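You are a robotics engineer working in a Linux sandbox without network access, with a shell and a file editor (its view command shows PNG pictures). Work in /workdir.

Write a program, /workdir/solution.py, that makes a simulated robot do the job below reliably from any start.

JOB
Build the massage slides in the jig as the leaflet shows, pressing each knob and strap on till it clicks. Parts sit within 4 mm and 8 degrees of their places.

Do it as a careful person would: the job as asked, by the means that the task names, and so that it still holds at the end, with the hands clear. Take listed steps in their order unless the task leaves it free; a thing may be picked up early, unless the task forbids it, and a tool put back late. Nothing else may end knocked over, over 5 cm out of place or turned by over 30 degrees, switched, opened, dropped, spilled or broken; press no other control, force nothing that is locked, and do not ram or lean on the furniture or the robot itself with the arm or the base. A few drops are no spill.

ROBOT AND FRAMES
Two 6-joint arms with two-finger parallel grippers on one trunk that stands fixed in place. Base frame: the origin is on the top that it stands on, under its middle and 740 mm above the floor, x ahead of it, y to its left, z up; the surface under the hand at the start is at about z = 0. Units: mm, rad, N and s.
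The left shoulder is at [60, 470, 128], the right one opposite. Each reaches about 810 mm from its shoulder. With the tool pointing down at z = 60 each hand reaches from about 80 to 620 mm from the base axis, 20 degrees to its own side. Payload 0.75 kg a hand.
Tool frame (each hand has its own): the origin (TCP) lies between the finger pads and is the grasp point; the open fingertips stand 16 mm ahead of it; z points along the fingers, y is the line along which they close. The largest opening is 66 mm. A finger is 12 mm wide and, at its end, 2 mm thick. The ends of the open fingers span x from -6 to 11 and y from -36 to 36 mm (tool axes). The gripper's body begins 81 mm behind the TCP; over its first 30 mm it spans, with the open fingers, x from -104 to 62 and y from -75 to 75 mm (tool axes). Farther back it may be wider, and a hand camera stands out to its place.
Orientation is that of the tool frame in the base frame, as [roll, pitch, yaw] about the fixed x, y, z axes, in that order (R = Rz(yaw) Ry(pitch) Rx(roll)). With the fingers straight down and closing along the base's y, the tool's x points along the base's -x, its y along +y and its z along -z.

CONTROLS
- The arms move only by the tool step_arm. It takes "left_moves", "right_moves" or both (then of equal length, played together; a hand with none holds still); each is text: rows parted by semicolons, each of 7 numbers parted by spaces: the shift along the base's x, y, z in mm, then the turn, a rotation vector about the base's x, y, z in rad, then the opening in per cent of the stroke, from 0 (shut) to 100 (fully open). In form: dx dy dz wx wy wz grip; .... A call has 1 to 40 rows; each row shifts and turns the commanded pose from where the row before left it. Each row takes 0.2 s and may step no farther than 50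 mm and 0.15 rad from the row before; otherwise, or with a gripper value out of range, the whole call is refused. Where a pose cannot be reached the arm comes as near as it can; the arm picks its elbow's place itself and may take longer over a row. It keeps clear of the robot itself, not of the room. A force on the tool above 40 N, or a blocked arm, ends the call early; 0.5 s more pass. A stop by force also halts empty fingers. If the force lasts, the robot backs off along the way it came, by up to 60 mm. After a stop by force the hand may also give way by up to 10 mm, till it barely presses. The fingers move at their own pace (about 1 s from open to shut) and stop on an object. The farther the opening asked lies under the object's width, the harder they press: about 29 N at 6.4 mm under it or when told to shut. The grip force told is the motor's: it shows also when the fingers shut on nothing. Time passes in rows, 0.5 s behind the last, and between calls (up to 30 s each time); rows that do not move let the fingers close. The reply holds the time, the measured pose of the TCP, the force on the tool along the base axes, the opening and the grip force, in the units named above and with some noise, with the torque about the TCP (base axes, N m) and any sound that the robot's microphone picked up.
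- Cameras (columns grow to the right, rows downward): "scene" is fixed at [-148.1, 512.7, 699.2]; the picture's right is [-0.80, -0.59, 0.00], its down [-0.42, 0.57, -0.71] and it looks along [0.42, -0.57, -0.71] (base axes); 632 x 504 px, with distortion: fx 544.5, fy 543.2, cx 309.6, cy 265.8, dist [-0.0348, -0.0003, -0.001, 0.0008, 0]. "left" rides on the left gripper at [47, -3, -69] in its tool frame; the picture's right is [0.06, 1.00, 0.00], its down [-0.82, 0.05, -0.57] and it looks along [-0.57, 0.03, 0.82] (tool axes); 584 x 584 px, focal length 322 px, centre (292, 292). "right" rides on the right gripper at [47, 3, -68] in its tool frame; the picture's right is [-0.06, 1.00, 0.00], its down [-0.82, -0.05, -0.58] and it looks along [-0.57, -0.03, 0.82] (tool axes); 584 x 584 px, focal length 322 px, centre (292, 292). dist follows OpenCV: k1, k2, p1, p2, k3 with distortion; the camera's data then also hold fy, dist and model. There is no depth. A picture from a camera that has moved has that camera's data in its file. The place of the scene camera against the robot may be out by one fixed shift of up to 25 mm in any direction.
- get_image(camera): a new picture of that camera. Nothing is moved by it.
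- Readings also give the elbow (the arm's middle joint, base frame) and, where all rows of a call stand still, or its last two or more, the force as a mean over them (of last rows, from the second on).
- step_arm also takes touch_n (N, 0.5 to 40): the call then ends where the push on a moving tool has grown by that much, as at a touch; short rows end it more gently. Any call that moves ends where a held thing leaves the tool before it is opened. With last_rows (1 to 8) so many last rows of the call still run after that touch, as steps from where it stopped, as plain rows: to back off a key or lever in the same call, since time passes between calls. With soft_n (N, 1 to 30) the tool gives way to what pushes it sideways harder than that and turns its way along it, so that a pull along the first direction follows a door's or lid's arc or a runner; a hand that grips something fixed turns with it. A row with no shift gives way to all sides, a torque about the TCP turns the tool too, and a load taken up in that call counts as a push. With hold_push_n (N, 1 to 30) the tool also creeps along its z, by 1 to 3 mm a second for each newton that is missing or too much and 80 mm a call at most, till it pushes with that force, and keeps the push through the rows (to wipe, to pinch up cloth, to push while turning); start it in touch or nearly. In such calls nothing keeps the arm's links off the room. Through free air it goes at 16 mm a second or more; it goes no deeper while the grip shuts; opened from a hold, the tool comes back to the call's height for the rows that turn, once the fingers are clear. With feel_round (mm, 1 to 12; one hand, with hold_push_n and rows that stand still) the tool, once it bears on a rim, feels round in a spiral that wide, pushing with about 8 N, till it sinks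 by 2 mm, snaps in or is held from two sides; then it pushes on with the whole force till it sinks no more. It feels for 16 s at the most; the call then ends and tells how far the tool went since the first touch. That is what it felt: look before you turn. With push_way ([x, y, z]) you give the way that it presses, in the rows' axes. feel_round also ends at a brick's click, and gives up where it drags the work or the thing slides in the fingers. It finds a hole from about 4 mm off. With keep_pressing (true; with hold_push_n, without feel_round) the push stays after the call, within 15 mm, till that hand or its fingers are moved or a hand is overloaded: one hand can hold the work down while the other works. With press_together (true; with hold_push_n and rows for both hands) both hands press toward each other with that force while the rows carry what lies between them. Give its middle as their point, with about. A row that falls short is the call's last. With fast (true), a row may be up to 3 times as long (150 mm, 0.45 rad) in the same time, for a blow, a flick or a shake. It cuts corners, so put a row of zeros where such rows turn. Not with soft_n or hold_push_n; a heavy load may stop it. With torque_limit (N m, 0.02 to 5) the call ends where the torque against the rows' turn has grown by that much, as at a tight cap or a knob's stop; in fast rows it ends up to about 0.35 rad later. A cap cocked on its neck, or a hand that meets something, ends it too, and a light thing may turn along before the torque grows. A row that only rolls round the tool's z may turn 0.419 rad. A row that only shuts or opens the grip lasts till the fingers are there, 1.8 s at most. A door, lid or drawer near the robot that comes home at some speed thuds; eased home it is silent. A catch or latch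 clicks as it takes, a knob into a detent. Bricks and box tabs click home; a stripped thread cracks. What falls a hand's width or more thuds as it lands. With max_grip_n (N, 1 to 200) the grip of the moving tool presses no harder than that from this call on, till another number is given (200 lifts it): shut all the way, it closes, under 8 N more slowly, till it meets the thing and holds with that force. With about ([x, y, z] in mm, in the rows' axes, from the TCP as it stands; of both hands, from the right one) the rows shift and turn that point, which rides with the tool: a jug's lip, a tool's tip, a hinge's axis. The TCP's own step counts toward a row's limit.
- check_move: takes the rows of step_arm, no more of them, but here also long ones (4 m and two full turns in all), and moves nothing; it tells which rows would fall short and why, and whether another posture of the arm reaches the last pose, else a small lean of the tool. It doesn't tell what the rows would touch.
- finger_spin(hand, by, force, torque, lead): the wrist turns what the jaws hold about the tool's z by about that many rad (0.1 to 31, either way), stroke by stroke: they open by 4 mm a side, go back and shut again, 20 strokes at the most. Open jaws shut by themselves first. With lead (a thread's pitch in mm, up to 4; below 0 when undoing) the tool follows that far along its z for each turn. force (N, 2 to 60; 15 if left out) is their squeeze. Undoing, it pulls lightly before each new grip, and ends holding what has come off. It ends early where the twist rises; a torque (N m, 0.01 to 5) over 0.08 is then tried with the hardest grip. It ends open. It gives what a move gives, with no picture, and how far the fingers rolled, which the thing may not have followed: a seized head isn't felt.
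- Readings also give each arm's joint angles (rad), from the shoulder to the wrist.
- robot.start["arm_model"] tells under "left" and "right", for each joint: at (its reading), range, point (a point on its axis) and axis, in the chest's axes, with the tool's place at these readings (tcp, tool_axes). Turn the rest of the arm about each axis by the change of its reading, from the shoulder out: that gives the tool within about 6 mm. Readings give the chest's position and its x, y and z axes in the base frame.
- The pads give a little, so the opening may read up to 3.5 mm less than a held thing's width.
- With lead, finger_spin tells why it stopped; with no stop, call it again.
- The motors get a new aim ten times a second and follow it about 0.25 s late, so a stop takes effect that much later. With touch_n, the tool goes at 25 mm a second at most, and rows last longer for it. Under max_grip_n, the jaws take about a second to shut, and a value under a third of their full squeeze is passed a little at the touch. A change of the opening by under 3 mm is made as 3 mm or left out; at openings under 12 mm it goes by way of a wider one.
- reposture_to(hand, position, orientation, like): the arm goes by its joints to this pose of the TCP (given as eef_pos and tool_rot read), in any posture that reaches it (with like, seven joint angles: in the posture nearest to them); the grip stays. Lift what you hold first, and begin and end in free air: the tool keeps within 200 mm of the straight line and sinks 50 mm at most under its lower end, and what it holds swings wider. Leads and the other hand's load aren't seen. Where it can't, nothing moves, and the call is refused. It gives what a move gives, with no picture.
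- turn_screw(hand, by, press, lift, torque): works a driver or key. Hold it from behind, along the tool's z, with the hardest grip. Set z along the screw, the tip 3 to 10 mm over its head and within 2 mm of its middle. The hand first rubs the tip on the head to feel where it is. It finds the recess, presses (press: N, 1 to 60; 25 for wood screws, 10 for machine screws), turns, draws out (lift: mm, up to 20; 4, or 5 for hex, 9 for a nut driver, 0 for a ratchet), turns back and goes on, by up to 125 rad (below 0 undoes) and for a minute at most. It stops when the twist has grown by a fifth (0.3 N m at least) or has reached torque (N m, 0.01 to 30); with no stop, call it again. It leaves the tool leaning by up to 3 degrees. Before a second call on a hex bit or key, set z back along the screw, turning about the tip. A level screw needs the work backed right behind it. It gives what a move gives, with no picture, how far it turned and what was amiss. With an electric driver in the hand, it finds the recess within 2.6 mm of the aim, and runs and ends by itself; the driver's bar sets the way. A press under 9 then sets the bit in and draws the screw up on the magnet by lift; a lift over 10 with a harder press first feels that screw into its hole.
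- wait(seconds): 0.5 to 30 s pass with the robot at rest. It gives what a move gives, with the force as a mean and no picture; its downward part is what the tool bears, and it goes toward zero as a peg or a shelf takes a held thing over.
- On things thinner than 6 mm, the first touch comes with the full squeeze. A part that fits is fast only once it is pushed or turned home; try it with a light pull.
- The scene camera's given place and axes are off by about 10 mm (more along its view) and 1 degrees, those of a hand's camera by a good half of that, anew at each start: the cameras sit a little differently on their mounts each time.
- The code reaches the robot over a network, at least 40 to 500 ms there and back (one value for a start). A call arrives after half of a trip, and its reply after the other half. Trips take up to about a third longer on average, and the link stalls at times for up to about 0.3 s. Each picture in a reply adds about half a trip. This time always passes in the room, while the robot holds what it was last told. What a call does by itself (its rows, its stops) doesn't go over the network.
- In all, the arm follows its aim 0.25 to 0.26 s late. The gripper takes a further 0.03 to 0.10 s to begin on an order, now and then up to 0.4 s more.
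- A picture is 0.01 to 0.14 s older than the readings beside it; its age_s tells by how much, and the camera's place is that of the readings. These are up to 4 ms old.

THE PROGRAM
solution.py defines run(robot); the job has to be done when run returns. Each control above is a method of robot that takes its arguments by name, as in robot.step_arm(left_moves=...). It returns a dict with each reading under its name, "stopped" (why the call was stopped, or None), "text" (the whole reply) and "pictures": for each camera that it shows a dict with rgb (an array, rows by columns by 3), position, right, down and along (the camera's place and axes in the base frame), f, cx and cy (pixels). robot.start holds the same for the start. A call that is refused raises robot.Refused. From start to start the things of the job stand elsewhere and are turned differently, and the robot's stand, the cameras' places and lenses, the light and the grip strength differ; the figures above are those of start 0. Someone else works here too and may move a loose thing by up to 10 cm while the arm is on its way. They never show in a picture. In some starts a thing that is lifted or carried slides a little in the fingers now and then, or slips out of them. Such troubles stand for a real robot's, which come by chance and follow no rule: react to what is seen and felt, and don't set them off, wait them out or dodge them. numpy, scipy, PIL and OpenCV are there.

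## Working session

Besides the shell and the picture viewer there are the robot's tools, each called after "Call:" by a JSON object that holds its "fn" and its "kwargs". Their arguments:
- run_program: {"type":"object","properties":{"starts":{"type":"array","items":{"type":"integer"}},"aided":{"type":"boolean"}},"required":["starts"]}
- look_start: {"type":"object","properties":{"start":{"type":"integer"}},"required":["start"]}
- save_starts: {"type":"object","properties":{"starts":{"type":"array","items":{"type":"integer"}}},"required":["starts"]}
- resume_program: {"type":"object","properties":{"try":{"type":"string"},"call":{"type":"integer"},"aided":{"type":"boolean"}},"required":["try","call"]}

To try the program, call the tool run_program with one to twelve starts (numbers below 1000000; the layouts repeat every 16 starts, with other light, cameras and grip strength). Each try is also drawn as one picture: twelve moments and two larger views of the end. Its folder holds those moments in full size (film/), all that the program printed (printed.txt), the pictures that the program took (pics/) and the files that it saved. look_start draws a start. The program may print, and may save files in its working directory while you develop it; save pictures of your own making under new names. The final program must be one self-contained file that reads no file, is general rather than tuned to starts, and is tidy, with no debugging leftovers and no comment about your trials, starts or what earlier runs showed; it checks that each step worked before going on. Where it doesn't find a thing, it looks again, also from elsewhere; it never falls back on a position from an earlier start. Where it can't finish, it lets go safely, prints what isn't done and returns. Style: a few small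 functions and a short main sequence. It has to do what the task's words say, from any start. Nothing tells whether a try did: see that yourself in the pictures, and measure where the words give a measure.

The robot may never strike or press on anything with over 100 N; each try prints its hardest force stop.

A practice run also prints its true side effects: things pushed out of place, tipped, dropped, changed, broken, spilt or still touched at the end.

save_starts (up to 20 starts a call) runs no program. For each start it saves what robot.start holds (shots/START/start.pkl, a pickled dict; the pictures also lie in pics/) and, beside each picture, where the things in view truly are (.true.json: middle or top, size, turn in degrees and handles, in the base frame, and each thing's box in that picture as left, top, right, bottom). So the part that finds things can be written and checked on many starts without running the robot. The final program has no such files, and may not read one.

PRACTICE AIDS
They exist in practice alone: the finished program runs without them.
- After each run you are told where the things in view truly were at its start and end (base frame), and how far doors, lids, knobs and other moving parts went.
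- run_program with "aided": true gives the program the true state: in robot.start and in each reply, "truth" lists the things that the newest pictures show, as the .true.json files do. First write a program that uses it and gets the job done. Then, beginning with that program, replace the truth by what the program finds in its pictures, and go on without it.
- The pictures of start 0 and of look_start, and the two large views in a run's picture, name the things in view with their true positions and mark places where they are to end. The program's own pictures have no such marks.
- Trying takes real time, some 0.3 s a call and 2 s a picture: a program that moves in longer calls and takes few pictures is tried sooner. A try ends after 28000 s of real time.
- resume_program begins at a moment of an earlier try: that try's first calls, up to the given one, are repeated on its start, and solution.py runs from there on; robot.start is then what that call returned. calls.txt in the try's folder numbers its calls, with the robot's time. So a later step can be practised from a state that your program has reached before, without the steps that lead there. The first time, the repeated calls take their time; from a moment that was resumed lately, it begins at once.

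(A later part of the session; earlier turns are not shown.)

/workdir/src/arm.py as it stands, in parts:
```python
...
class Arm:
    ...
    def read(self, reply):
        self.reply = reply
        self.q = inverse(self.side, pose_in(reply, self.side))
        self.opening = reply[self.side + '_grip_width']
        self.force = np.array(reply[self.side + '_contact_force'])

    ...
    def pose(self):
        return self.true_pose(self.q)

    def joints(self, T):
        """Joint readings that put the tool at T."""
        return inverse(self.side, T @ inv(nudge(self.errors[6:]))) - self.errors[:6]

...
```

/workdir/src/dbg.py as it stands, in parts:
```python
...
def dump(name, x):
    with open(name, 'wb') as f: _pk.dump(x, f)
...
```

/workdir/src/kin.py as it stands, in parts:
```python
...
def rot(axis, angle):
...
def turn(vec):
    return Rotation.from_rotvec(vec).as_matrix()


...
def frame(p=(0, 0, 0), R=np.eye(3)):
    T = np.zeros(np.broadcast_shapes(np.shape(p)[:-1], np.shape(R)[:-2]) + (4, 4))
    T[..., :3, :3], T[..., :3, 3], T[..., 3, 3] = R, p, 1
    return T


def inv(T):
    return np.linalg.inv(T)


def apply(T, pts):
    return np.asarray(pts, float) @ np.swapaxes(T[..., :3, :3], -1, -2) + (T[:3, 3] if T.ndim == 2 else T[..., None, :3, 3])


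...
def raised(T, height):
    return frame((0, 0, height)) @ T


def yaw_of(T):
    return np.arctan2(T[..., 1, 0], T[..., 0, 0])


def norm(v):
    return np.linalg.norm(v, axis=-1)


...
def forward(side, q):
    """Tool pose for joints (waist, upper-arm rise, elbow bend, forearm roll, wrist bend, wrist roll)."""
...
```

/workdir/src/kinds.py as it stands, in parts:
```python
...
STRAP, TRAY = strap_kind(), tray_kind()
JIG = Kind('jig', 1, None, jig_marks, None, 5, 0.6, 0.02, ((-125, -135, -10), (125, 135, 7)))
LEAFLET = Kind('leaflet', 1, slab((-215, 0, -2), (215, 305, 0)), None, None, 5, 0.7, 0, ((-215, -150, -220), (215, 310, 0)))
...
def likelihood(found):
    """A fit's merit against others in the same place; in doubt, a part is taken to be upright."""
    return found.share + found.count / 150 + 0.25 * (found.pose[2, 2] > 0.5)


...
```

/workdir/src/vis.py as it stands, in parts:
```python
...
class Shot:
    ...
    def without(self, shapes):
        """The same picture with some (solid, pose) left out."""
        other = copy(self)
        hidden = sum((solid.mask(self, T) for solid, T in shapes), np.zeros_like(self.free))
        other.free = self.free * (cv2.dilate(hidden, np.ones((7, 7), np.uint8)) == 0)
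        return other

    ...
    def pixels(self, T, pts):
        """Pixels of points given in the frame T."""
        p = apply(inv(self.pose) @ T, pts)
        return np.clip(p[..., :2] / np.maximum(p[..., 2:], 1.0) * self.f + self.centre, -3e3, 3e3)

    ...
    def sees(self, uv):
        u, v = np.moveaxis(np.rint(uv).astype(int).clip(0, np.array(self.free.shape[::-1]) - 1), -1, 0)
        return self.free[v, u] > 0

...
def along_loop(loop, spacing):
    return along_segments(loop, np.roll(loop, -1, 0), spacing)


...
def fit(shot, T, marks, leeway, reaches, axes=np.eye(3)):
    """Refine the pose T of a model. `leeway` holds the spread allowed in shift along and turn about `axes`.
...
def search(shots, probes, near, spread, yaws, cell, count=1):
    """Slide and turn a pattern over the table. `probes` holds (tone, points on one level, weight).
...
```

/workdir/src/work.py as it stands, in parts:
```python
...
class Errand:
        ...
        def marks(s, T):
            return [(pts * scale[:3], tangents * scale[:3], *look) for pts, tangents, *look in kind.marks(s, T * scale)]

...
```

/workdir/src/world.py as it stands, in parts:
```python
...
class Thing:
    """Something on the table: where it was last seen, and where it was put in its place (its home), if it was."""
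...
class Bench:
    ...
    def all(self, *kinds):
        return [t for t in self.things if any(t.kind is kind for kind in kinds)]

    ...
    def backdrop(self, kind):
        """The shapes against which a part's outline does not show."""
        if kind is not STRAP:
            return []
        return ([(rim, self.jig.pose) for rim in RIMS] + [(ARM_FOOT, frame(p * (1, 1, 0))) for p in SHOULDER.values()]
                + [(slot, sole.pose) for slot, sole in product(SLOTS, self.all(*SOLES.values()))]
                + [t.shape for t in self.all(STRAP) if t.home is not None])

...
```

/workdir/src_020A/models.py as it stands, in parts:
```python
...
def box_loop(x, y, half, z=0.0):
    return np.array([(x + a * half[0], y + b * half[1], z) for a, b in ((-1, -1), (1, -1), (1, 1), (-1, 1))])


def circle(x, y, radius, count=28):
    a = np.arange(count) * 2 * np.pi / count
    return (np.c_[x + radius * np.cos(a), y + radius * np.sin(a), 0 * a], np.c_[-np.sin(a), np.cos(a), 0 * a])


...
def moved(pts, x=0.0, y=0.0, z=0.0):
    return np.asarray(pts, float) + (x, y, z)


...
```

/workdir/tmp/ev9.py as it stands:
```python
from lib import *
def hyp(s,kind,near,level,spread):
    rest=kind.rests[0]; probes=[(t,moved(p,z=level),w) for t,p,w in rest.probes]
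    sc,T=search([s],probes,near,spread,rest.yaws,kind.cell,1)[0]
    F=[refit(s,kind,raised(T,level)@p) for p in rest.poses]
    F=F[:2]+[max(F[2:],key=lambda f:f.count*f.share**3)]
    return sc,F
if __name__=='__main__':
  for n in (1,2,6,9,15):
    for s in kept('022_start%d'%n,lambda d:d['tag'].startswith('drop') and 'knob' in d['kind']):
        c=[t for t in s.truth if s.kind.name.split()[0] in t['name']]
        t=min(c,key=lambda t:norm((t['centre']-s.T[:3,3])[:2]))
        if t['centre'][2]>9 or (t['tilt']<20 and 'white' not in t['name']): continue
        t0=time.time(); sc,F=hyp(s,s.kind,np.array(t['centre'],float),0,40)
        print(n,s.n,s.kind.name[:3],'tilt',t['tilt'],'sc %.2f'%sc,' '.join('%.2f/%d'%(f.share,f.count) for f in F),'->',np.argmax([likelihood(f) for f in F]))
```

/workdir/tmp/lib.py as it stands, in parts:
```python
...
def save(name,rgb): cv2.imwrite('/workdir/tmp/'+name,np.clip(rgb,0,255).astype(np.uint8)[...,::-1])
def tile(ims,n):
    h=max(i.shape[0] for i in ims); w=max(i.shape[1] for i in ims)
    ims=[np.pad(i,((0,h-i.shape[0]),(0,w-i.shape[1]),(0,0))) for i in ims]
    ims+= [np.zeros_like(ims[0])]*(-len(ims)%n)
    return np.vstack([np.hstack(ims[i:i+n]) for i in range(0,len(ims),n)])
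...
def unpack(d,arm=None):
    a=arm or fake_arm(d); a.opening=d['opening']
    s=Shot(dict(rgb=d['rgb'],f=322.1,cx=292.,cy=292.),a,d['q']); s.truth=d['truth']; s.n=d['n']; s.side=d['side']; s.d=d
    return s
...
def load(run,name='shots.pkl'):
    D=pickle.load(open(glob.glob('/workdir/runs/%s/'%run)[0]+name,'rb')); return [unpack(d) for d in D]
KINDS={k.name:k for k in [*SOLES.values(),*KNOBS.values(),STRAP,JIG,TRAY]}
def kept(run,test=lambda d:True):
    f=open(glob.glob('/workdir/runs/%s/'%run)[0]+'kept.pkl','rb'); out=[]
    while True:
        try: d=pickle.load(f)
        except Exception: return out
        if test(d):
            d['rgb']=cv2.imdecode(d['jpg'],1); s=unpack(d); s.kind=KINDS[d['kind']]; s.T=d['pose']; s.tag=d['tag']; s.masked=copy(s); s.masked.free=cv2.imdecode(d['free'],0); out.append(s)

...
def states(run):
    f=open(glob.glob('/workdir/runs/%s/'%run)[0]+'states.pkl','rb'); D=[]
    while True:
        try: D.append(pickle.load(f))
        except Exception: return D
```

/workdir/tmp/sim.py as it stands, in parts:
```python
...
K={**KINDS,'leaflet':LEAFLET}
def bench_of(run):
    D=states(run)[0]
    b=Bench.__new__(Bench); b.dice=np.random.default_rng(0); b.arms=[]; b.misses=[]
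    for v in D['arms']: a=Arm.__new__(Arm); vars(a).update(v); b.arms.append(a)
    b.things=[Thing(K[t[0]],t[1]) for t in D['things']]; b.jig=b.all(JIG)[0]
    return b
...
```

```bash
cd /workdir/tmp; grep -c "felt" ../runs/02[034]_*/log.txt | grep -v ":0"; grep -c "pop" ../runs/02[034]_*/log.txt | grep -v ":0"; cat > ds.py <<'EOF'
from lib import *
# dataset of knob pictures with true tilt
D=[]
for d in sorted(glob.glob('../runs/024_*')+glob.glob('../runs/022_*')+['../runs/023_start38','../runs/023_start46','../runs/023_start32']):
    run=d.split('/')[-1]
    f=open(d+'/kept.pkl','rb')
    while True:
        try: k=pickle.load(f)
        except Exception: break
        if 'knob' not in k['kind'] or not (k['tag']=='lying' or k['tag'].startswith('drop')): continue
        c=[t for t in k['truth'] if k['kind'].split()[0] in t['name']]
        at=apply(k['pose'],(0,0,7))
        if not c: continue
        t=min(c,key=lambda t:norm((t['centre']-at)[:2]))
        if norm((t['centre']-at)[:2])>(16 if k['tag']=='lying' else 90): continue
        if k['tag']!='lying': at=np.array(t['centre'],float)
        k.update(run=run,t=t,at=at); D.append(k)
pickle.dump(D,open('knobs.pkl','wb')); print(len(D),sum(k['t']['tilt']>15 for k in D))
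EOF
python3 ds.py; cat > t3.py <<'EOF'
from ev9 import *
D=pickle.load(open('knobs.pkl','rb')); rng=np.random.default_rng(0)
def shot_of(d):
    d['rgb']=cv2.imdecode(d['jpg'],1); s=unpack(d); s.free=cv2.imdecode(d['free'],0); return s
if __name__=='__main__':
  for d in sorted(D,key=lambda d:(d['t']['tilt'],d['kind'])):
    t=d['t']; level=t['foot_top_z'][0]
    if t['tilt']<15 and (level>2 or d['kind'][0]!='w') and rng.random()>.05: continue
    s=shot_of(d); v=s.pose[:3,3]-d['at']; off=np.degrees(np.arccos(v[2]/norm(v)))
    if off>36: continue
    sc,F=hyp(s,KINDS[d['kind']],d['at'],level,15); L=[likelihood(f) for f in F]
    want=0 if t['tilt']<30 else 1 if t['tilt']>140 else 2
    print(d['run'][2:3]+d['run'][9:],d['n'],d['kind'][0],t['tilt'],'lv',level,'off %d d %d'%(off,norm(v)),' '.join('%.2f/%d'%(f.share,f.count) for f in F),'' if np.argmax(L)==want else 'WRONG')
EOF
python3 t3.py
```

```text
../runs/020_start17/log.txt:6
../runs/020_start18/log.txt:3
../runs/020_start19/log.txt:1
../runs/020_start20/log.txt:3
../runs/020_start22/log.txt:2
../runs/020_start24/log.txt:1
../runs/020_start26/log.txt:8
../runs/020_start30/log.txt:2
../runs/023_start38/log.txt:28
../runs/024_start57/log.txt:2
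../runs/024_start62/log.txt:4
../runs/023_start38/log.txt:1
../runs/024_start62/log.txt:1
378 101
21 199 g 0 lv 4.0 off 15 d 133 1.00/48 0.38/59 0.72/57 
21 210 g 0 lv 0.0 off 16 d 232 1.00/45 0.38/59 0.80/55 
22 182 g 0 lv 4.0 off 16 d 132 0.92/44 0.36/55 0.72/56 
22 198 g 0 lv 0.0 off 14 d 228 0.96/43 0.33/51 0.71/55 
29 207 g 0 lv 4.0 off 20 d 141 0.94/46 0.38/58 0.69/51 
21 144 r 0 lv 0.0 off 16 d 233 1.00/45 0.29/45 0.57/45 
26 149 r 0 lv 0.0 off 15 d 228 1.00/45 0.45/70 0.61/46 
26 171 r 0 lv 0.0 off 24 d 228 0.83/65 0.47/73 0.73/54 
26 210 r 0 lv 4.0 off 21 d 126 1.00/49 0.40/61 0.61/49 
450 273 r 0 lv 4.0 off 15 d 132 1.00/48 0.31/47 0.57/48 
450 409 r 0 lv 0.0 off 20 d 134 1.00/49 0.40/62 0.61/49 
459 165 r 0 lv 4.0 off 17 d 133 1.00/45 0.29/45 0.53/42 
22 99 w 0 lv 0.0 off 18 d 130 1.00/80 0.52/81 0.82/65 
22 101 w 0 lv 0.0 off 16 d 234 1.00/76 0.53/82 0.80/66 
22 103 w 0 lv 0.0 off 15 d 232 1.00/76 0.60/94 0.85/70 
22 115 w 0 lv 0.0 off 16 d 235 1.00/76 0.54/84 0.77/64 
22 117 w 0 lv 0.0 off 15 d 294 0.99/75 0.53/82 0.85/68 
22 177 w 0 lv 0.0 off 14 d 290 0.91/69 0.44/69 0.78/58 
22 179 w 0 lv 0.0 off 14 d 290 0.83/63 0.41/64 0.77/63 
26 108 w 0 lv 0.0 off 21 d 126 0.86/69 0.44/68 0.73/63 
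26 110 w 0 lv 0.0 off 14 d 230 0.91/69 0.44/69 0.71/59 
26 112 w 0 lv 0.0 off 14 d 289 0.78/59 0.38/59 0.80/59 
26 131 w 0 lv 0.0 off 15 d 290 0.88/67 0.54/85 0.81/58 
26 133 w 0 lv 0.0 off 13 d 230 0.84/64 0.46/72 0.84/67 
26 188 w 0 lv 0.0 off 27 d 318 0.61/49 0.36/57 0.63/50 
26 190 w 0 lv 0.0 off 28 d 257 0.62/50 0.41/65 0.73/54 
29 112 w 0 lv 0.0 off 19 d 140 0.91/73 0.35/54 0.80/69 
29 114 w 0 lv 0.0 off 15 d 289 0.83/63 0.30/47 0.66/53 
29 116 w 0 lv 0.0 off 15 d 232 0.92/70 0.46/71 0.69/51 
29 128 w 0 lv 0.0 off 15 d 232 0.97/74 0.51/79 0.74/59 
29 130 w 0 lv 0.0 off 16 d 293 0.87/66 0.43/67 0.72/59 
451 589 w 0 lv 0.0 off 13 d 148 1.00/76 0.37/58 0.83/64 
451 614 w 0 lv 0.0 off 17 d 143 0.86/69 0.37/57 0.76/61 
451 633 w 0 lv 0.0 off 18 d 144 0.88/70 0.40/62 0.73/61 
451 708 w 0 lv 0.0 off 29 d 144 0.88/70 0.44/71 0.79/66 
451 888 w 0 lv 0.0 off 18 d 175 0.96/54 0.38/50 0.84/41 
451 890 w 0 lv 0.0 off 31 d 148 0.89/71 0.47/76 0.83/69 
451 911 w 0 lv 0.0 off 29 d 146 0.94/75 0.46/74 0.87/73 
462 939 w 0 lv 0.0 off 18 d 137 0.97/78 0.33/52 0.80/59 
462 957 w 0 lv 0.0 off 30 d 140 0.81/65 0.33/52 0.62/103 
462 975 w 0 lv 0.0 off 30 d 140 0.83/60 0.55/62 0.75/55 
457 382 g 50 lv 0.0 off 34 d 152 0.76/59 0.66/105 0.85/68 WRONG
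462 678 w 86 lv -3.0 off 23 d 138 0.74/59 0.38/60 0.88/76 
450 760 g 90 lv -4.0 off 15 d 134 0.60/27 0.34/52 0.87/68 
450 766 g 90 lv -4.0 off 25 d 137 0.59/46 0.34/53 0.87/58 
450 770 g 90 lv -4.0 off 25 d 138 0.56/44 0.46/71 0.88/59 
450 774 g 90 lv -4.0 off 25 d 138 0.60/47 0.40/62 0.88/59 
450 779 g 90 lv -4.0 off 16 d 134 0.60/29 0.30/46 0.85/66 
450 781 g 90 lv -4.0 off 26 d 135 0.58/45 0.45/69 0.79/64 
450 808 g 90 lv -4.0 off 29 d 133 0.67/52 0.39/61 0.83/70 
462 552 g 90 lv -3.0 off 23 d 139 0.71/55 0.47/73 1.00/80 
462 567 g 90 lv -3.0 off 24 d 143 0.62/48 0.40/61 1.00/80 
462 572 g 90 lv -3.0 off 24 d 141 0.71/55 0.42/65 0.99/79 
455 317 r 90 lv -3.0 off 35 d 147 0.59/46 0.56/88 1.00/81 
455 322 r 90 lv -3.0 off 25 d 149 0.46/36 0.47/72 1.00/81 
455 548 r 90 lv -5.0 off 17 d 143 0.60/29 0.40/62 1.00/80 
455 550 r 90 lv -5.0 off 25 d 148 0.44/34 0.46/71 0.99/81 
21 192 w 90 lv -2.0 off 22 d 243 0.68/54 0.31/48 0.90/71 
21 194 w 90 lv -2.0 off 22 d 243 0.71/57 0.35/55 1.00/79 
215 126 w 90 lv -2.0 off 16 d 292 0.75/57 0.35/54 0.96/70 
215 128 w 90 lv -2.0 off 10 d 285 0.80/61 0.35/54 1.00/82 
451 681 w 90 lv -2.0 off 19 d 150 0.85/68 0.50/77 0.97/77 WRONG
451 683 w 90 lv -2.0 off 29 d 143 0.63/38 0.37/53 0.91/60 
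451 685 w 90 lv -2.0 off 19 d 147 0.69/55 0.54/83 0.96/78 
451 853 w 90 lv -2.0 off 15 d 152 0.72/55 0.38/60 0.79/64 WRONG
451 857 w 90 lv -2.0 off 29 d 145 0.69/55 0.34/55 1.00/77 
451 868 w 90 lv -2.0 off 24 d 147 0.59/47 0.29/46 0.85/71 
462 664 w 90 lv -3.0 off 17 d 136 0.74/59 0.35/54 1.00/79 
462 666 w 90 lv -3.0 off 23 d 138 0.78/62 0.38/60 1.00/82 
462 744 w 90 lv -2.0 off 22 d 137 0.75/60 0.40/63 1.00/84 
462 763 w 90 lv -2.0 off 16 d 134 0.86/65 0.40/62 1.00/82 
462 890 w 90 lv -2.0 off 19 d 143 0.82/66 0.46/71 1.00/82 
462 892 w 90 lv -2.0 off 17 d 137 0.72/58 0.31/49 1.00/72 
462 917 w 90 lv -2.0 off 19 d 140 0.85/68 0.46/72 1.00/82 WRONG
457 429 g 145 lv -1.0 off 32 d 148 0.64/50 0.58/92 0.75/60 WRONG
450 731 g 170 lv 2.0 off 19 d 132 0.88/43 0.94/144 0.93/74 
454 381 g 170 lv 2.0 off 17 d 134 0.47/21 0.81/125 0.74/58 
462 496 g 170 lv -2.0 off 17 d 143 0.96/46 0.82/126 0.81/62 
462 515 g 170 lv -2.0 off 17 d 140 0.98/44 0.85/131 0.77/61 
455 498 r 170 lv -3.0 off 32 d 155 0.74/58 1.00/158 0.74/60 
455 523 r 170 lv -3.0 off 17 d 148 0.65/31 0.99/153 0.78/62 
215 193 w 170 lv -1.0 off 17 d 295 0.76/58 0.87/135 0.76/61 
215 195 w 170 lv -1.0 off 16 d 293 0.49/37 0.85/133 0.74/56 
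451 758 w 170 lv 2.0 off 19 d 147 1.00/80 0.81/127 0.86/76 WRONG
451 765 w 170 lv 2.0 off 16 d 143 0.78/62 0.89/139 0.83/70 
451 819 w 170 lv 2.0 off 17 d 145 0.78/62 0.85/133 0.86/73 
451 821 w 170 lv 2.0 off 18 d 146 1.00/80 0.83/129 0.84/71 WRONG
451 827 w 170 lv 2.0 off 16 d 141 0.93/74 0.91/142 0.87/74 
338 351 r 171 lv 2.0 off 18 d 145 0.66/29 0.96/128 0.85/53 
338 1031 r 171 lv 2.0 off 29 d 145 0.62/48 0.73/109 0.74/59 
338 1154 r 171 lv 2.0 off 30 d 145 0.63/49 1.00/158 0.71/54 
21 224 r 175 lv -1.0 off 11 d 287 1.00/48 0.92/141 0.73/57 
21 226 r 175 lv -1.0 off 18 d 235 1.00/45 0.81/124 0.75/60 
215 230 r 180 lv 0.0 off 26 d 310 1.00/78 1.00/154 0.85/68 
215 232 r 180 lv 0.0 off 18 d 295 1.00/45 0.94/145 0.74/62 
22 130 r 180 lv 0.0 off 19 d 239 1.00/45 0.97/150 0.72/58 
22 132 r 180 lv 0.0 off 17 d 236 1.00/45 0.92/141 0.71/59 
338 404 r 180 lv 4.0 off 28 d 147 0.75/47 0.85/117 0.82/54 
338 474 r 180 lv 4.0 off 17 d 146 0.82/37 0.94/130 0.70/47 
338 534 r 180 lv 4.0 off 29 d 152 0.71/49 0.85/121 0.81/56 
338 597 r 180 lv 4.0 off 19 d 146 0.75/36 0.94/138 0.76/60 
338 650 r 180 lv 4.0 off 28 d 144 0.75/52 0.83/118 0.68/48 
338 719 r 180 lv 4.0 off 18 d 145 0.88/42 0.93/135 0.75/53 
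338 768 r 180 lv 4.0 off 28 d 151 0.77/55 0.88/127 0.77/54 
338 844 r 180 lv 4.0 off 18 d 144 0.83/40 0.94/137 0.66/53 
338 894 r 180 lv 4.0 off 29 d 147 0.80/55 0.86/123 0.77/55 
338 969 r 180 lv 4.0 off 19 d 145 0.90/43 0.86/133 0.71/57 
338 1090 r 180 lv 4.0 off 18 d 144 0.75/36 0.90/138 0.68/54 
455 289 r 180 lv 9.0 off 17 d 146 0.98/44 0.90/138 0.75/59 
455 453 r 180 lv 0.0 off 17 d 145 1.00/48 0.90/138 0.71/55 
21 128 w 180 lv 0.0 off 19 d 298 0.58/44 0.94/146 0.80/67 
21 130 w 180 lv 0.0 off 19 d 298 0.51/39 0.92/144 0.81/66 
```

```bash
cd /workdir/tmp; cat > t4.py <<'EOF'
from sim import *
def cases():
    for n in (48,49,60,61,53,54):
        run='024_start%d'%n
        L=open('../runs/%s/log.txt'%run).read().split('\n')
        last=max(int(l[1:].split()[0]) for l in L if 'DROP' in l)
        S=kept(run,lambda d:d['tag']=='hunt' and d['n']>last)
        kind=S[0].kind
        D=states(run)[-1]; b=bench_of(run)
        b.things=[Thing(K[t[0]],t[1]) for t in D['things']]
        for t,u in zip(b.things,D['things']): t.home=u[2]
        b.jig=b.all(JIG)[0]
        b.things=[t for t in b.things if not (t.kind is kind and t.home is None and (kind is not STRAP or t.at[1]>b.jig.at[1]))] if n!=53 else [t for t in b.things if not (t.kind is kind and t.at[1]<-400 and t.home is None)]
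        tr={48:(320,-43,24),49:(316,6,27),60:(285,-20,32),61:(351,-283,31),53:(477,-215,41),54:(262,62,37)}[n]
        good=[]
        for s in S:
            uv=s.pixels(np.eye(4),np.array([tr],float))
            if s.sees(uv)[0] and 60<uv[0,0]<520 and 60<uv[0,1]<400 and norm((s.T[:3,3]-tr)[:2])<170: good.append(s)
        yield n,b,kind,np.array(tr,float),good
if __name__=='__main__':
  C=list(cases()); 
  for n,b,kind,tr,S in C:
    print(n,kind.name,len(S),[t.at.round() for t in b.all(kind)])
    for s in S[:8:2]:
        view=s.without([t.shape for t in b.all(kind,LEAFLET)]+b.backdrop(kind)); o=[]
        for rest in kind.rests:
          for level in (0,16):
            probes=[(t,moved(p,z=level),w) for t,p,w in rest.probes]
            o.append(' '.join('%.2f@%d/%d'%(sc,norm((T[:3,3]-tr)[:2]),np.degrees(yaw_of(T))) for sc,T in search([view],probes,s.T[:3,3],170,rest.yaws,kind.cell,2)))
        print('   ',s.n,' | '.join(o))
EOF
python3 t4.py
```

```text
48 left sole 15 []
    138 0.50@22/95 0.25@141/-115 | 0.49@4/-95 0.22@171/170
    142 0.49@22/95 0.23@149/90 | 0.44@21/95 0.24@161/-140
    148 0.39@8/-90 0.28@196/170 | 0.38@12/-90 0.27@184/-90
    152 0.52@24/95 0.25@124/109 | 0.50@4/-95 0.22@160/-175
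49 left sole 15 []
    137 0.47@121/-90 0.36@24/-95 | 0.55@113/-90 0.37@24/100
    141 0.44@21/90 0.21@202/-65 | 0.60@105/-90 0.33@31/-100
    147 0.55@19/95 0.41@149/85 | 0.61@11/-90 0.45@145/85
    153 0.54@23/95 0.28@140/-109 | 0.50@11/-95 0.28@138/-109
60 left sole 12 []
    165 0.67@24/-55 0.29@151/70 | 0.62@9/-50 0.24@141/-75
    169 0.56@28/-55 0.31@123/10 | 0.62@9/-55 0.27@137/10
    180 0.63@4/-55 0.35@172/-5 | 0.62@0/-55 0.38@148/0
    187 0.50@15/-45 0.36@135/-90 | 0.57@1/-50 0.31@139/-90
61 right sole 12 []
    101 0.45@10/-80 0.34@132/100 | 0.47@6/-80 0.39@138/-90
    105 0.41@117/90 0.30@41/74 | 0.39@10/-85 0.28@154/-109
    109 0.32@61/-80 0.20@78/90 | 0.29@58/-80 0.20@366/65
    115 0.46@11/-85 0.33@147/-85 | 0.47@6/-80 0.37@136/-90
53 strap 4 [array([ 363., -350.,   52.]), array([478., 103.,  25.])]
    653 0.45@16/-90 0.26@52/90 | 0.42@14/-90 0.27@65/140 | 0.38@49/0 0.22@191/59 | 0.36@61/0 0.22@29/20 | 0.60@6/109 0.24@189/59 | 0.56@14/109 0.23@181/59
    742 0.51@16/-80 0.25@78/40 | 0.50@16/-90 0.22@81/50 | 0.67@16/100 0.30@106/90 | 0.62@13/100 0.31@85/90 | 0.66@19/90 0.49@88/90 | 0.56@61/90 0.46@9/90
54 strap 18 [array([ 369., -256.,   51.])]
    838 0.83@12/170 0.26@52/-29 | 0.85@10/170 0.26@56/-50 | 0.64@15/170 0.23@197/50 | 0.66@12/160 0.23@192/50 | 0.69@11/170 0.26@76/160 | 0.63@7/170 0.24@185/170
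    842 0.75@10/180 0.26@83/-160 | 0.75@6/180 0.23@73/-140 | 0.60@15/170 0.23@164/40 | 0.58@10/170 0.25@96/100 | 0.69@7/0 0.38@76/170 | 0.66@7/0 0.33@69/170
    853 0.68@9/170 0.23@59/20 | 0.70@5/180 0.21@65/10 | 0.82@12/170 0.21@169/59 | 0.84@8/170 0.21@218/20 | 0.58@20/10 0.23@153/59 | 0.61@14/10 0.22@205/10
    857 0.67@10/170 0.23@70/-60 | 0.65@5/180 0.23@79/-19 | 0.73@12/170 0.27@93/10 | 0.72@7/170 0.28@75/10 | 0.51@33/40 0.39@69/10 | 0.56@23/160 0.23@130/20
```

```bash
cd /workdir/tmp; cat > t5.py <<'EOF'
from t4 import *
def lik(f): return f.share+max(0,f.count-90)/100+0.05*(f.pose[2,2]>.5)
def propped(shot,kind,T):
    middle=apply(T,np.mean(kind.bounds,0))
    a=10/max(kind.bounds[1])*1.5
    starts=[frame(middle,rot(Z,yaw)@turn(tilt))@frame(-middle)@T for yaw in (0,np.pi) for tilt in ((0,0,0),(a,0,0),(-a,0,0),(0,a,0),(0,-a,0))]
    out=[]
    for S in starts:
        r=fit(shot,S,lambda s,P:kind.marks(s,P,True),(10,10,4,.05,.05,.1),(20,14,9,6))
        out.append(fit(shot,r.pose,kind.marks,(10,10,10,.15,.15,.1),(8,6,5,4,3,2)))
    return max(out,key=lik)
if __name__=='__main__':
 for n,b,kind,tr,S in cases():
    print(n,kind.name)
    for s in S[:12:2]:
        view=s.without([t.shape for t in b.all(kind,LEAFLET)]+b.backdrop(kind)); F=[]; t0=time.time()
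        for rest in kind.rests:
            level=12
            probes=[(t,moved(p,z=level),w) for t,p,w in rest.probes]
            F+=[propped(view,kind,raised(T,level)@rest.poses[0]) for sc,T in search([view],probes,s.T[:3,3],170,rest.yaws,kind.cell,2) if sc>.3]
        F.sort(key=lik,reverse=True)
        print('   ',s.n,'%.0fs'%(time.time()-t0),' | '.join('%.2f/%d %s t%d'%(f.share,f.count,(Thing(kind,f.pose).at-tr).round(),np.degrees(np.arccos(f.pose[2,2]))) for f in F[:3]))
EOF
python3 t5.py
```

```text
48 left sole
    138 0s 0.91/445 [-1. -5. -6.] t0
    142 0s 0.22/110 [-8. 15. -1.] t3
    148 0s 0.58/193 [-1. -5. -5.] t1
    152 0s 0.91/447 [-1. -5. -5.] t0
    158 1s 0.50/210 [-0. -4. -6.] t0 | 0.20/89 [ -21. -135.    4.] t11
    231 0s 0.81/399 [-0. -5. -5.] t1
49 left sole
    137 1s 0.46/199 [   1. -113.   -4.] t1 | 0.28/146 [-6. 15. -7.] t6
    141 1s 0.33/173 [  -4. -109.    0.] t1 | 0.26/121 [-12.  23.   2.] t7
    147 1s 0.66/332 [-2. -1. -4.] t1 | 0.29/143 [ -13. -151.    7.] t5
    153 1s 0.34/169 [-3.  6. -5.] t3
    160 0s 0.27/96 [ 15. -11.  -7.] t2
    245 1s 0.33/163 [-7. 12. -4.] t5
60 left sole
    165 0s 0.97/454 [ 1. -0. -4.] t6
    169 0s 0.92/428 [ 0. -0. -4.] t6
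    180 1s 0.87/455 [-0. -2. -3.] t7 | 0.21/108 [ -56. -147.   -3.] t4
    187 1s 0.94/391 [ 0. -0. -4.] t6 | 0.26/87 [  35. -128.  -10.] t10
    195 1s 0.99/355 [ 0. -0. -4.] t6 | 0.23/79 [ 117. -182.   -2.] t12
    277 1s 0.97/509 [ 0.  0. -4.] t6 | 0.20/80 [102. -92.  -6.] t7
61 right sole
    101 1s 0.94/488 [ 5.  3. -4.] t0 | 0.30/122 [-23. 132. -12.] t4
    105 0s 0.27/139 [ 5. 36. -4.] t8
    109 0s 
    115 1s 0.92/478 [ 5.  3. -5.] t0 | 0.33/140 [-25. 133. -13.] t6
    198 1s 0.96/477 [ 5.  3. -5.] t0 | 0.27/72 [-38. 157.  -8.] t2
    202 0s 0.28/119 [ 2. 32. -3.] t4
53 strap
    653 1s 0.96/89 [-2.  8.  4.] t159 | 0.81/72 [-2. 10.  2.] t89 | 0.62/90 [-52.  18.   5.] t15
    742 1s 0.99/143 [ 0.  9. -0.] t160 | 0.49/61 [-5. 13. 11.] t13 | 0.44/48 [-8. 88. -1.] t162
54 strap
    838 1s 0.96/227 [ 8. -1. -1.] t109 | 0.49/85 [11. -2. 11.] t21 | 0.41/93 [ 8. -4. -4.] t169
    842 1s 0.92/219 [ 8. -2. -2.] t109 | 0.46/112 [ 5. -2.  5.] t162 | 0.45/80 [ 5.  0. 18.] t23
    853 1s 1.00/241 [ 5. -0. -2.] t109 | 0.60/122 [ 4. -5.  8.] t12 | 0.30/54 [ 2. 11. 16.] t162
    857 1s 0.96/203 [ 5.  0. -2.] t109 | 0.54/106 [ 5. -4. 10.] t14 | 0.30/49 [ 4. 13. 16.] t162
    876 1s 0.99/204 [ 8. -2. -1.] t109 | 0.54/132 [ 5. -6. -3.] t158 | 0.41/79 [13.  8. 17.] t15
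    880 1s 0.88/233 [ 7. -2. -1.] t109 | 0.58/134 [ 8. -6. -6.] t163 | 0.33/59 [ 9.  7. 14.] t18
```

```bash
cd /workdir/tmp; cat > t6.py <<'EOF'
from t4 import *
from t5 import lik
def propped(shot,kind,T,mode):
    middle=apply(T,np.mean(kind.bounds,0)); size=max(kind.bounds[1])
    x=np.random.default_rng(0).normal(size=(40,6))*((size/12,)*2+(3,)+(9/size,)*2+(.05,))
    x[1::2,5]+=np.pi*(kind is not STRAP)
    starts=frame(middle+x[:,:3],rot(Z,x[:,5])@turn(x[:,3:]*(1,1,0)))@frame(-middle)@T
    out=[]
    for S in starts:
        if mode==1: S=fit(shot,S,lambda s,P:kind.marks(s,P,True),(10,10,4,.05,.05,.1),(20,14,9,6)).pose
        if mode==2: S=fit(shot,S,lambda s,P:kind.marks(s,P,True)[-1:],(10,10,2,.02,.02,.1),(20,20,14,9,6)).pose
        out.append(fit(shot,S,kind.marks,(10,10,10,.15,.15,.1),(8,6,5,4,3,2) if mode else (16,12,10,8,6,5,4,3,2)))
    best=max(out,key=lik)
    return fit(shot,best.pose,kind.marks,(10,10,10,.15,.15,.1),(8,6,5,4,3,2))
for n,b,kind,tr,S in cases():
    print(n,kind.name)
    for mode in (0,1,2):
      o=[]; t0=time.time()
      for s in S[:12:2]:
        view=s.without([t.shape for t in b.all(kind,LEAFLET)]+b.backdrop(kind)); F=[]
        for rest in kind.rests:
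            level=12
            probes=[(t,moved(p,z=level),w) for t,p,w in rest.probes]
            F+=[propped(view,kind,raised(T,level)@rest.poses[0],mode) for sc,T in search([view],probes,s.T[:3,3],170,rest.yaws,kind.cell,2) if sc>.3]
        F.sort(key=lik,reverse=True)
        o+=['%.2f/%d@%d'%(f.share,f.count,norm(Thing(kind,f.pose).at-tr)) for f in F[:1]] or ['-']
      print('   ',mode,'%ds'%(time.time()-t0),' '.join(o))
EOF
python3 t6.py
```

```text
48 left sole
    0 12s 0.91/445@7 0.23/119@20 0.58/191@7 0.91/447@7 0.39/171@24 0.81/398@7
    1 10s 0.91/445@7 0.24/111@9 0.58/192@7 0.91/447@7 0.50/210@7 0.81/399@7
    2 9s 0.91/445@7 0.21/104@27 0.58/192@7 0.91/447@7 0.50/210@7 0.81/398@7
49 left sole
    0 14s 0.49/218@103 0.38/198@93 0.65/328@4 0.96/470@4 0.26/104@33 0.96/470@4
    1 13s 0.49/218@103 0.36/187@115 0.65/329@4 0.96/470@4 0.27/99@9 0.96/470@4
    2 11s 0.45/196@112 0.37/196@102 0.65/329@4 0.96/470@4 0.29/110@27 0.96/470@4
60 left sole
    0 14s 0.97/454@4 0.92/428@4 0.87/455@3 0.94/391@3 0.99/355@3 0.97/510@3
    1 13s 0.97/454@4 0.92/428@4 0.87/455@3 0.94/391@3 0.99/355@3 0.97/510@3
    2 12s 0.97/454@4 0.92/428@4 0.87/455@3 0.94/391@3 0.99/355@3 0.97/510@3
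61 right sole
    0 12s 0.94/487@7 0.33/163@43 - 0.92/478@7 0.96/477@7 0.34/143@38
    1 11s 0.94/487@7 0.29/135@13 - 0.92/478@7 0.96/477@7 0.33/137@41
    2 9s 0.94/487@7 0.99/438@7 - 0.92/478@7 0.96/477@7 0.99/379@7
53 strap
    0 6s 0.97/95@8 0.99/143@9
    1 7s 0.97/96@8 0.99/143@9
    2 8s 0.99/96@8 0.99/143@9
54 strap
    0 18s 0.96/227@7 0.92/219@8 1.00/241@5 0.96/203@4 0.99/204@7 0.88/233@7
    1 21s 0.96/227@7 0.92/219@8 1.00/241@5 0.96/203@4 0.99/204@7 0.88/233@7
    2 22s 0.96/227@7 0.92/219@8 1.00/241@5 0.96/203@4 0.99/204@7 0.88/233@7
```

```bash
cd /workdir/tmp; cat > t3.py <<'EOF'
from sim import *
ims=[]
for run,n in (('023_start32',766),('024_start57',429),('024_start57',431)):
    b=bench_of(run); s=kept(run,lambda d:d['n']==n)[0]
    im=cv2.resize(s.rgb.clip(0,255).astype(np.uint8),None,fx=2,fy=2,interpolation=cv2.INTER_CUBIC)
    for t in b.all(TRAY):
      for z,c in ((0,(255,0,0)),(8,(0,255,0)),(14,(0,0,255))):
        P=along_loop(box_loop(0,0,(104,56),z-t.pose[2,3]),6)[0]; P=P[apply(inv(s.pose)@t.pose,P)[:,2]>20]
        for u in s.pixels(t.pose,P)*2: cv2.circle(im,tuple(u.astype(int).tolist()),2,c,-1)
    ims.append(im[:700,400:] if n==766 else im[:700,200:968])
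save('m.png',tile(ims,2))
F=[]
for d in glob.glob('../runs/023_*'):
    if d[-2:] in('38','44'): continue
    f=open(d+'/joints.pkl','rb')
    while True:
        try: j=pickle.load(f)
        except Exception: break
        T=forward(j['side'],j['q'])
        if T[2,3]>85 and not j['opt']: F.append(j['force'])
F=np.array(F); print(len(F),np.percentile(F[:,2],[0,1,50,99,99.9,100]),np.percentile(norm(F),[50,99,100]))
EOF
python3 t3.py
```

```text
1554 [-9.2  -7.5   0.   22.28 27.14 27.3 ] [ 5.78 23.36 28.49]
```

View /workdir/tmp/m.png

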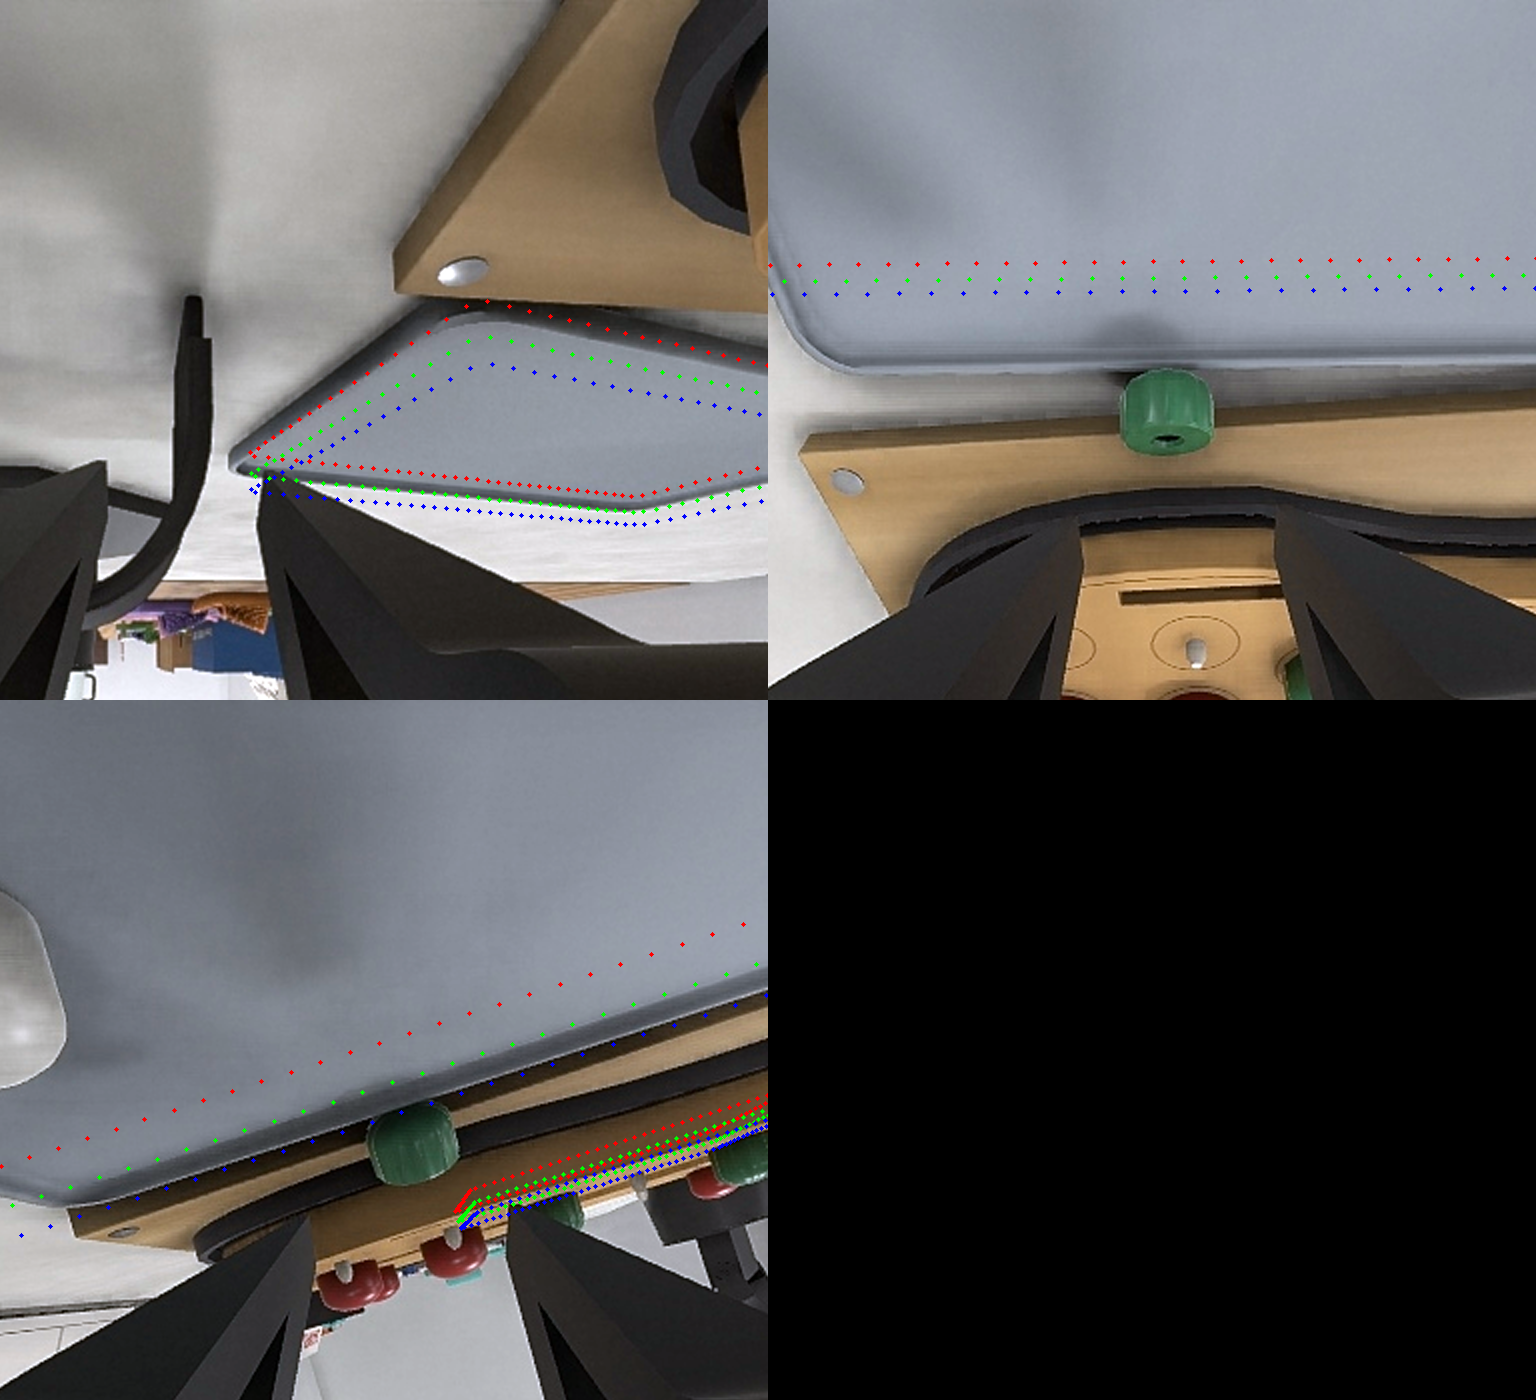

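```bash
cd /workdir/tmp; cat > t3.py <<'EOF'
from sim import *
ims=[]
for run in ('023_start32','024_start57','024_start50','024_start62'):
    b=bench_of(run); S=kept(run,lambda d:d['tag']=='hunt' and d['n']<100)
    for t in b.all(TRAY):
        s=min(S,key=lambda s:norm(s.T[:3,3]-t.at))
        xs=np.arange(-140,140,.7); ys=np.arange(-90,90,.7)
        P=np.stack(np.broadcast_arrays(xs[None],ys[:,None],3.),-1)
        im=s.at(s.rgb,s.pixels(t.pose,P)).clip(0,255).astype(np.uint8)
        for x,y,_ in along_loop(box_loop(0,0,(104,56)),6)[0]: cv2.circle(im,(int((x+140)/.7),int((y+90)/.7)),1,(255,0,0),-1)
        ims.append(im)
save('m.png',tile(ims,4))
F=[]
for d in glob.glob('../runs/023_*'):
    if d[-2:] in('38','44'): continue
    f=open(d+'/joints.pkl','rb')
    while True:
        try: j=pickle.load(f)
        except Exception: break
        T=forward(j['side'],j['q'])
        if (T[2,3]>115 or j['grip']>0 and T[2,3]>45) and not j['opt']: F.append(j['force'])
F=np.array(F); print(len(F),np.percentile(F[:,2],[0,1,50,99,99.9,100]),np.percentile(norm(F),[50,99,100]))
EOF
python3 t3.py
```

```text
2060 [-9.2  -7.1   0.5   5.3   7.57  9.3 ] [ 4.83 15.86 17.94]
```

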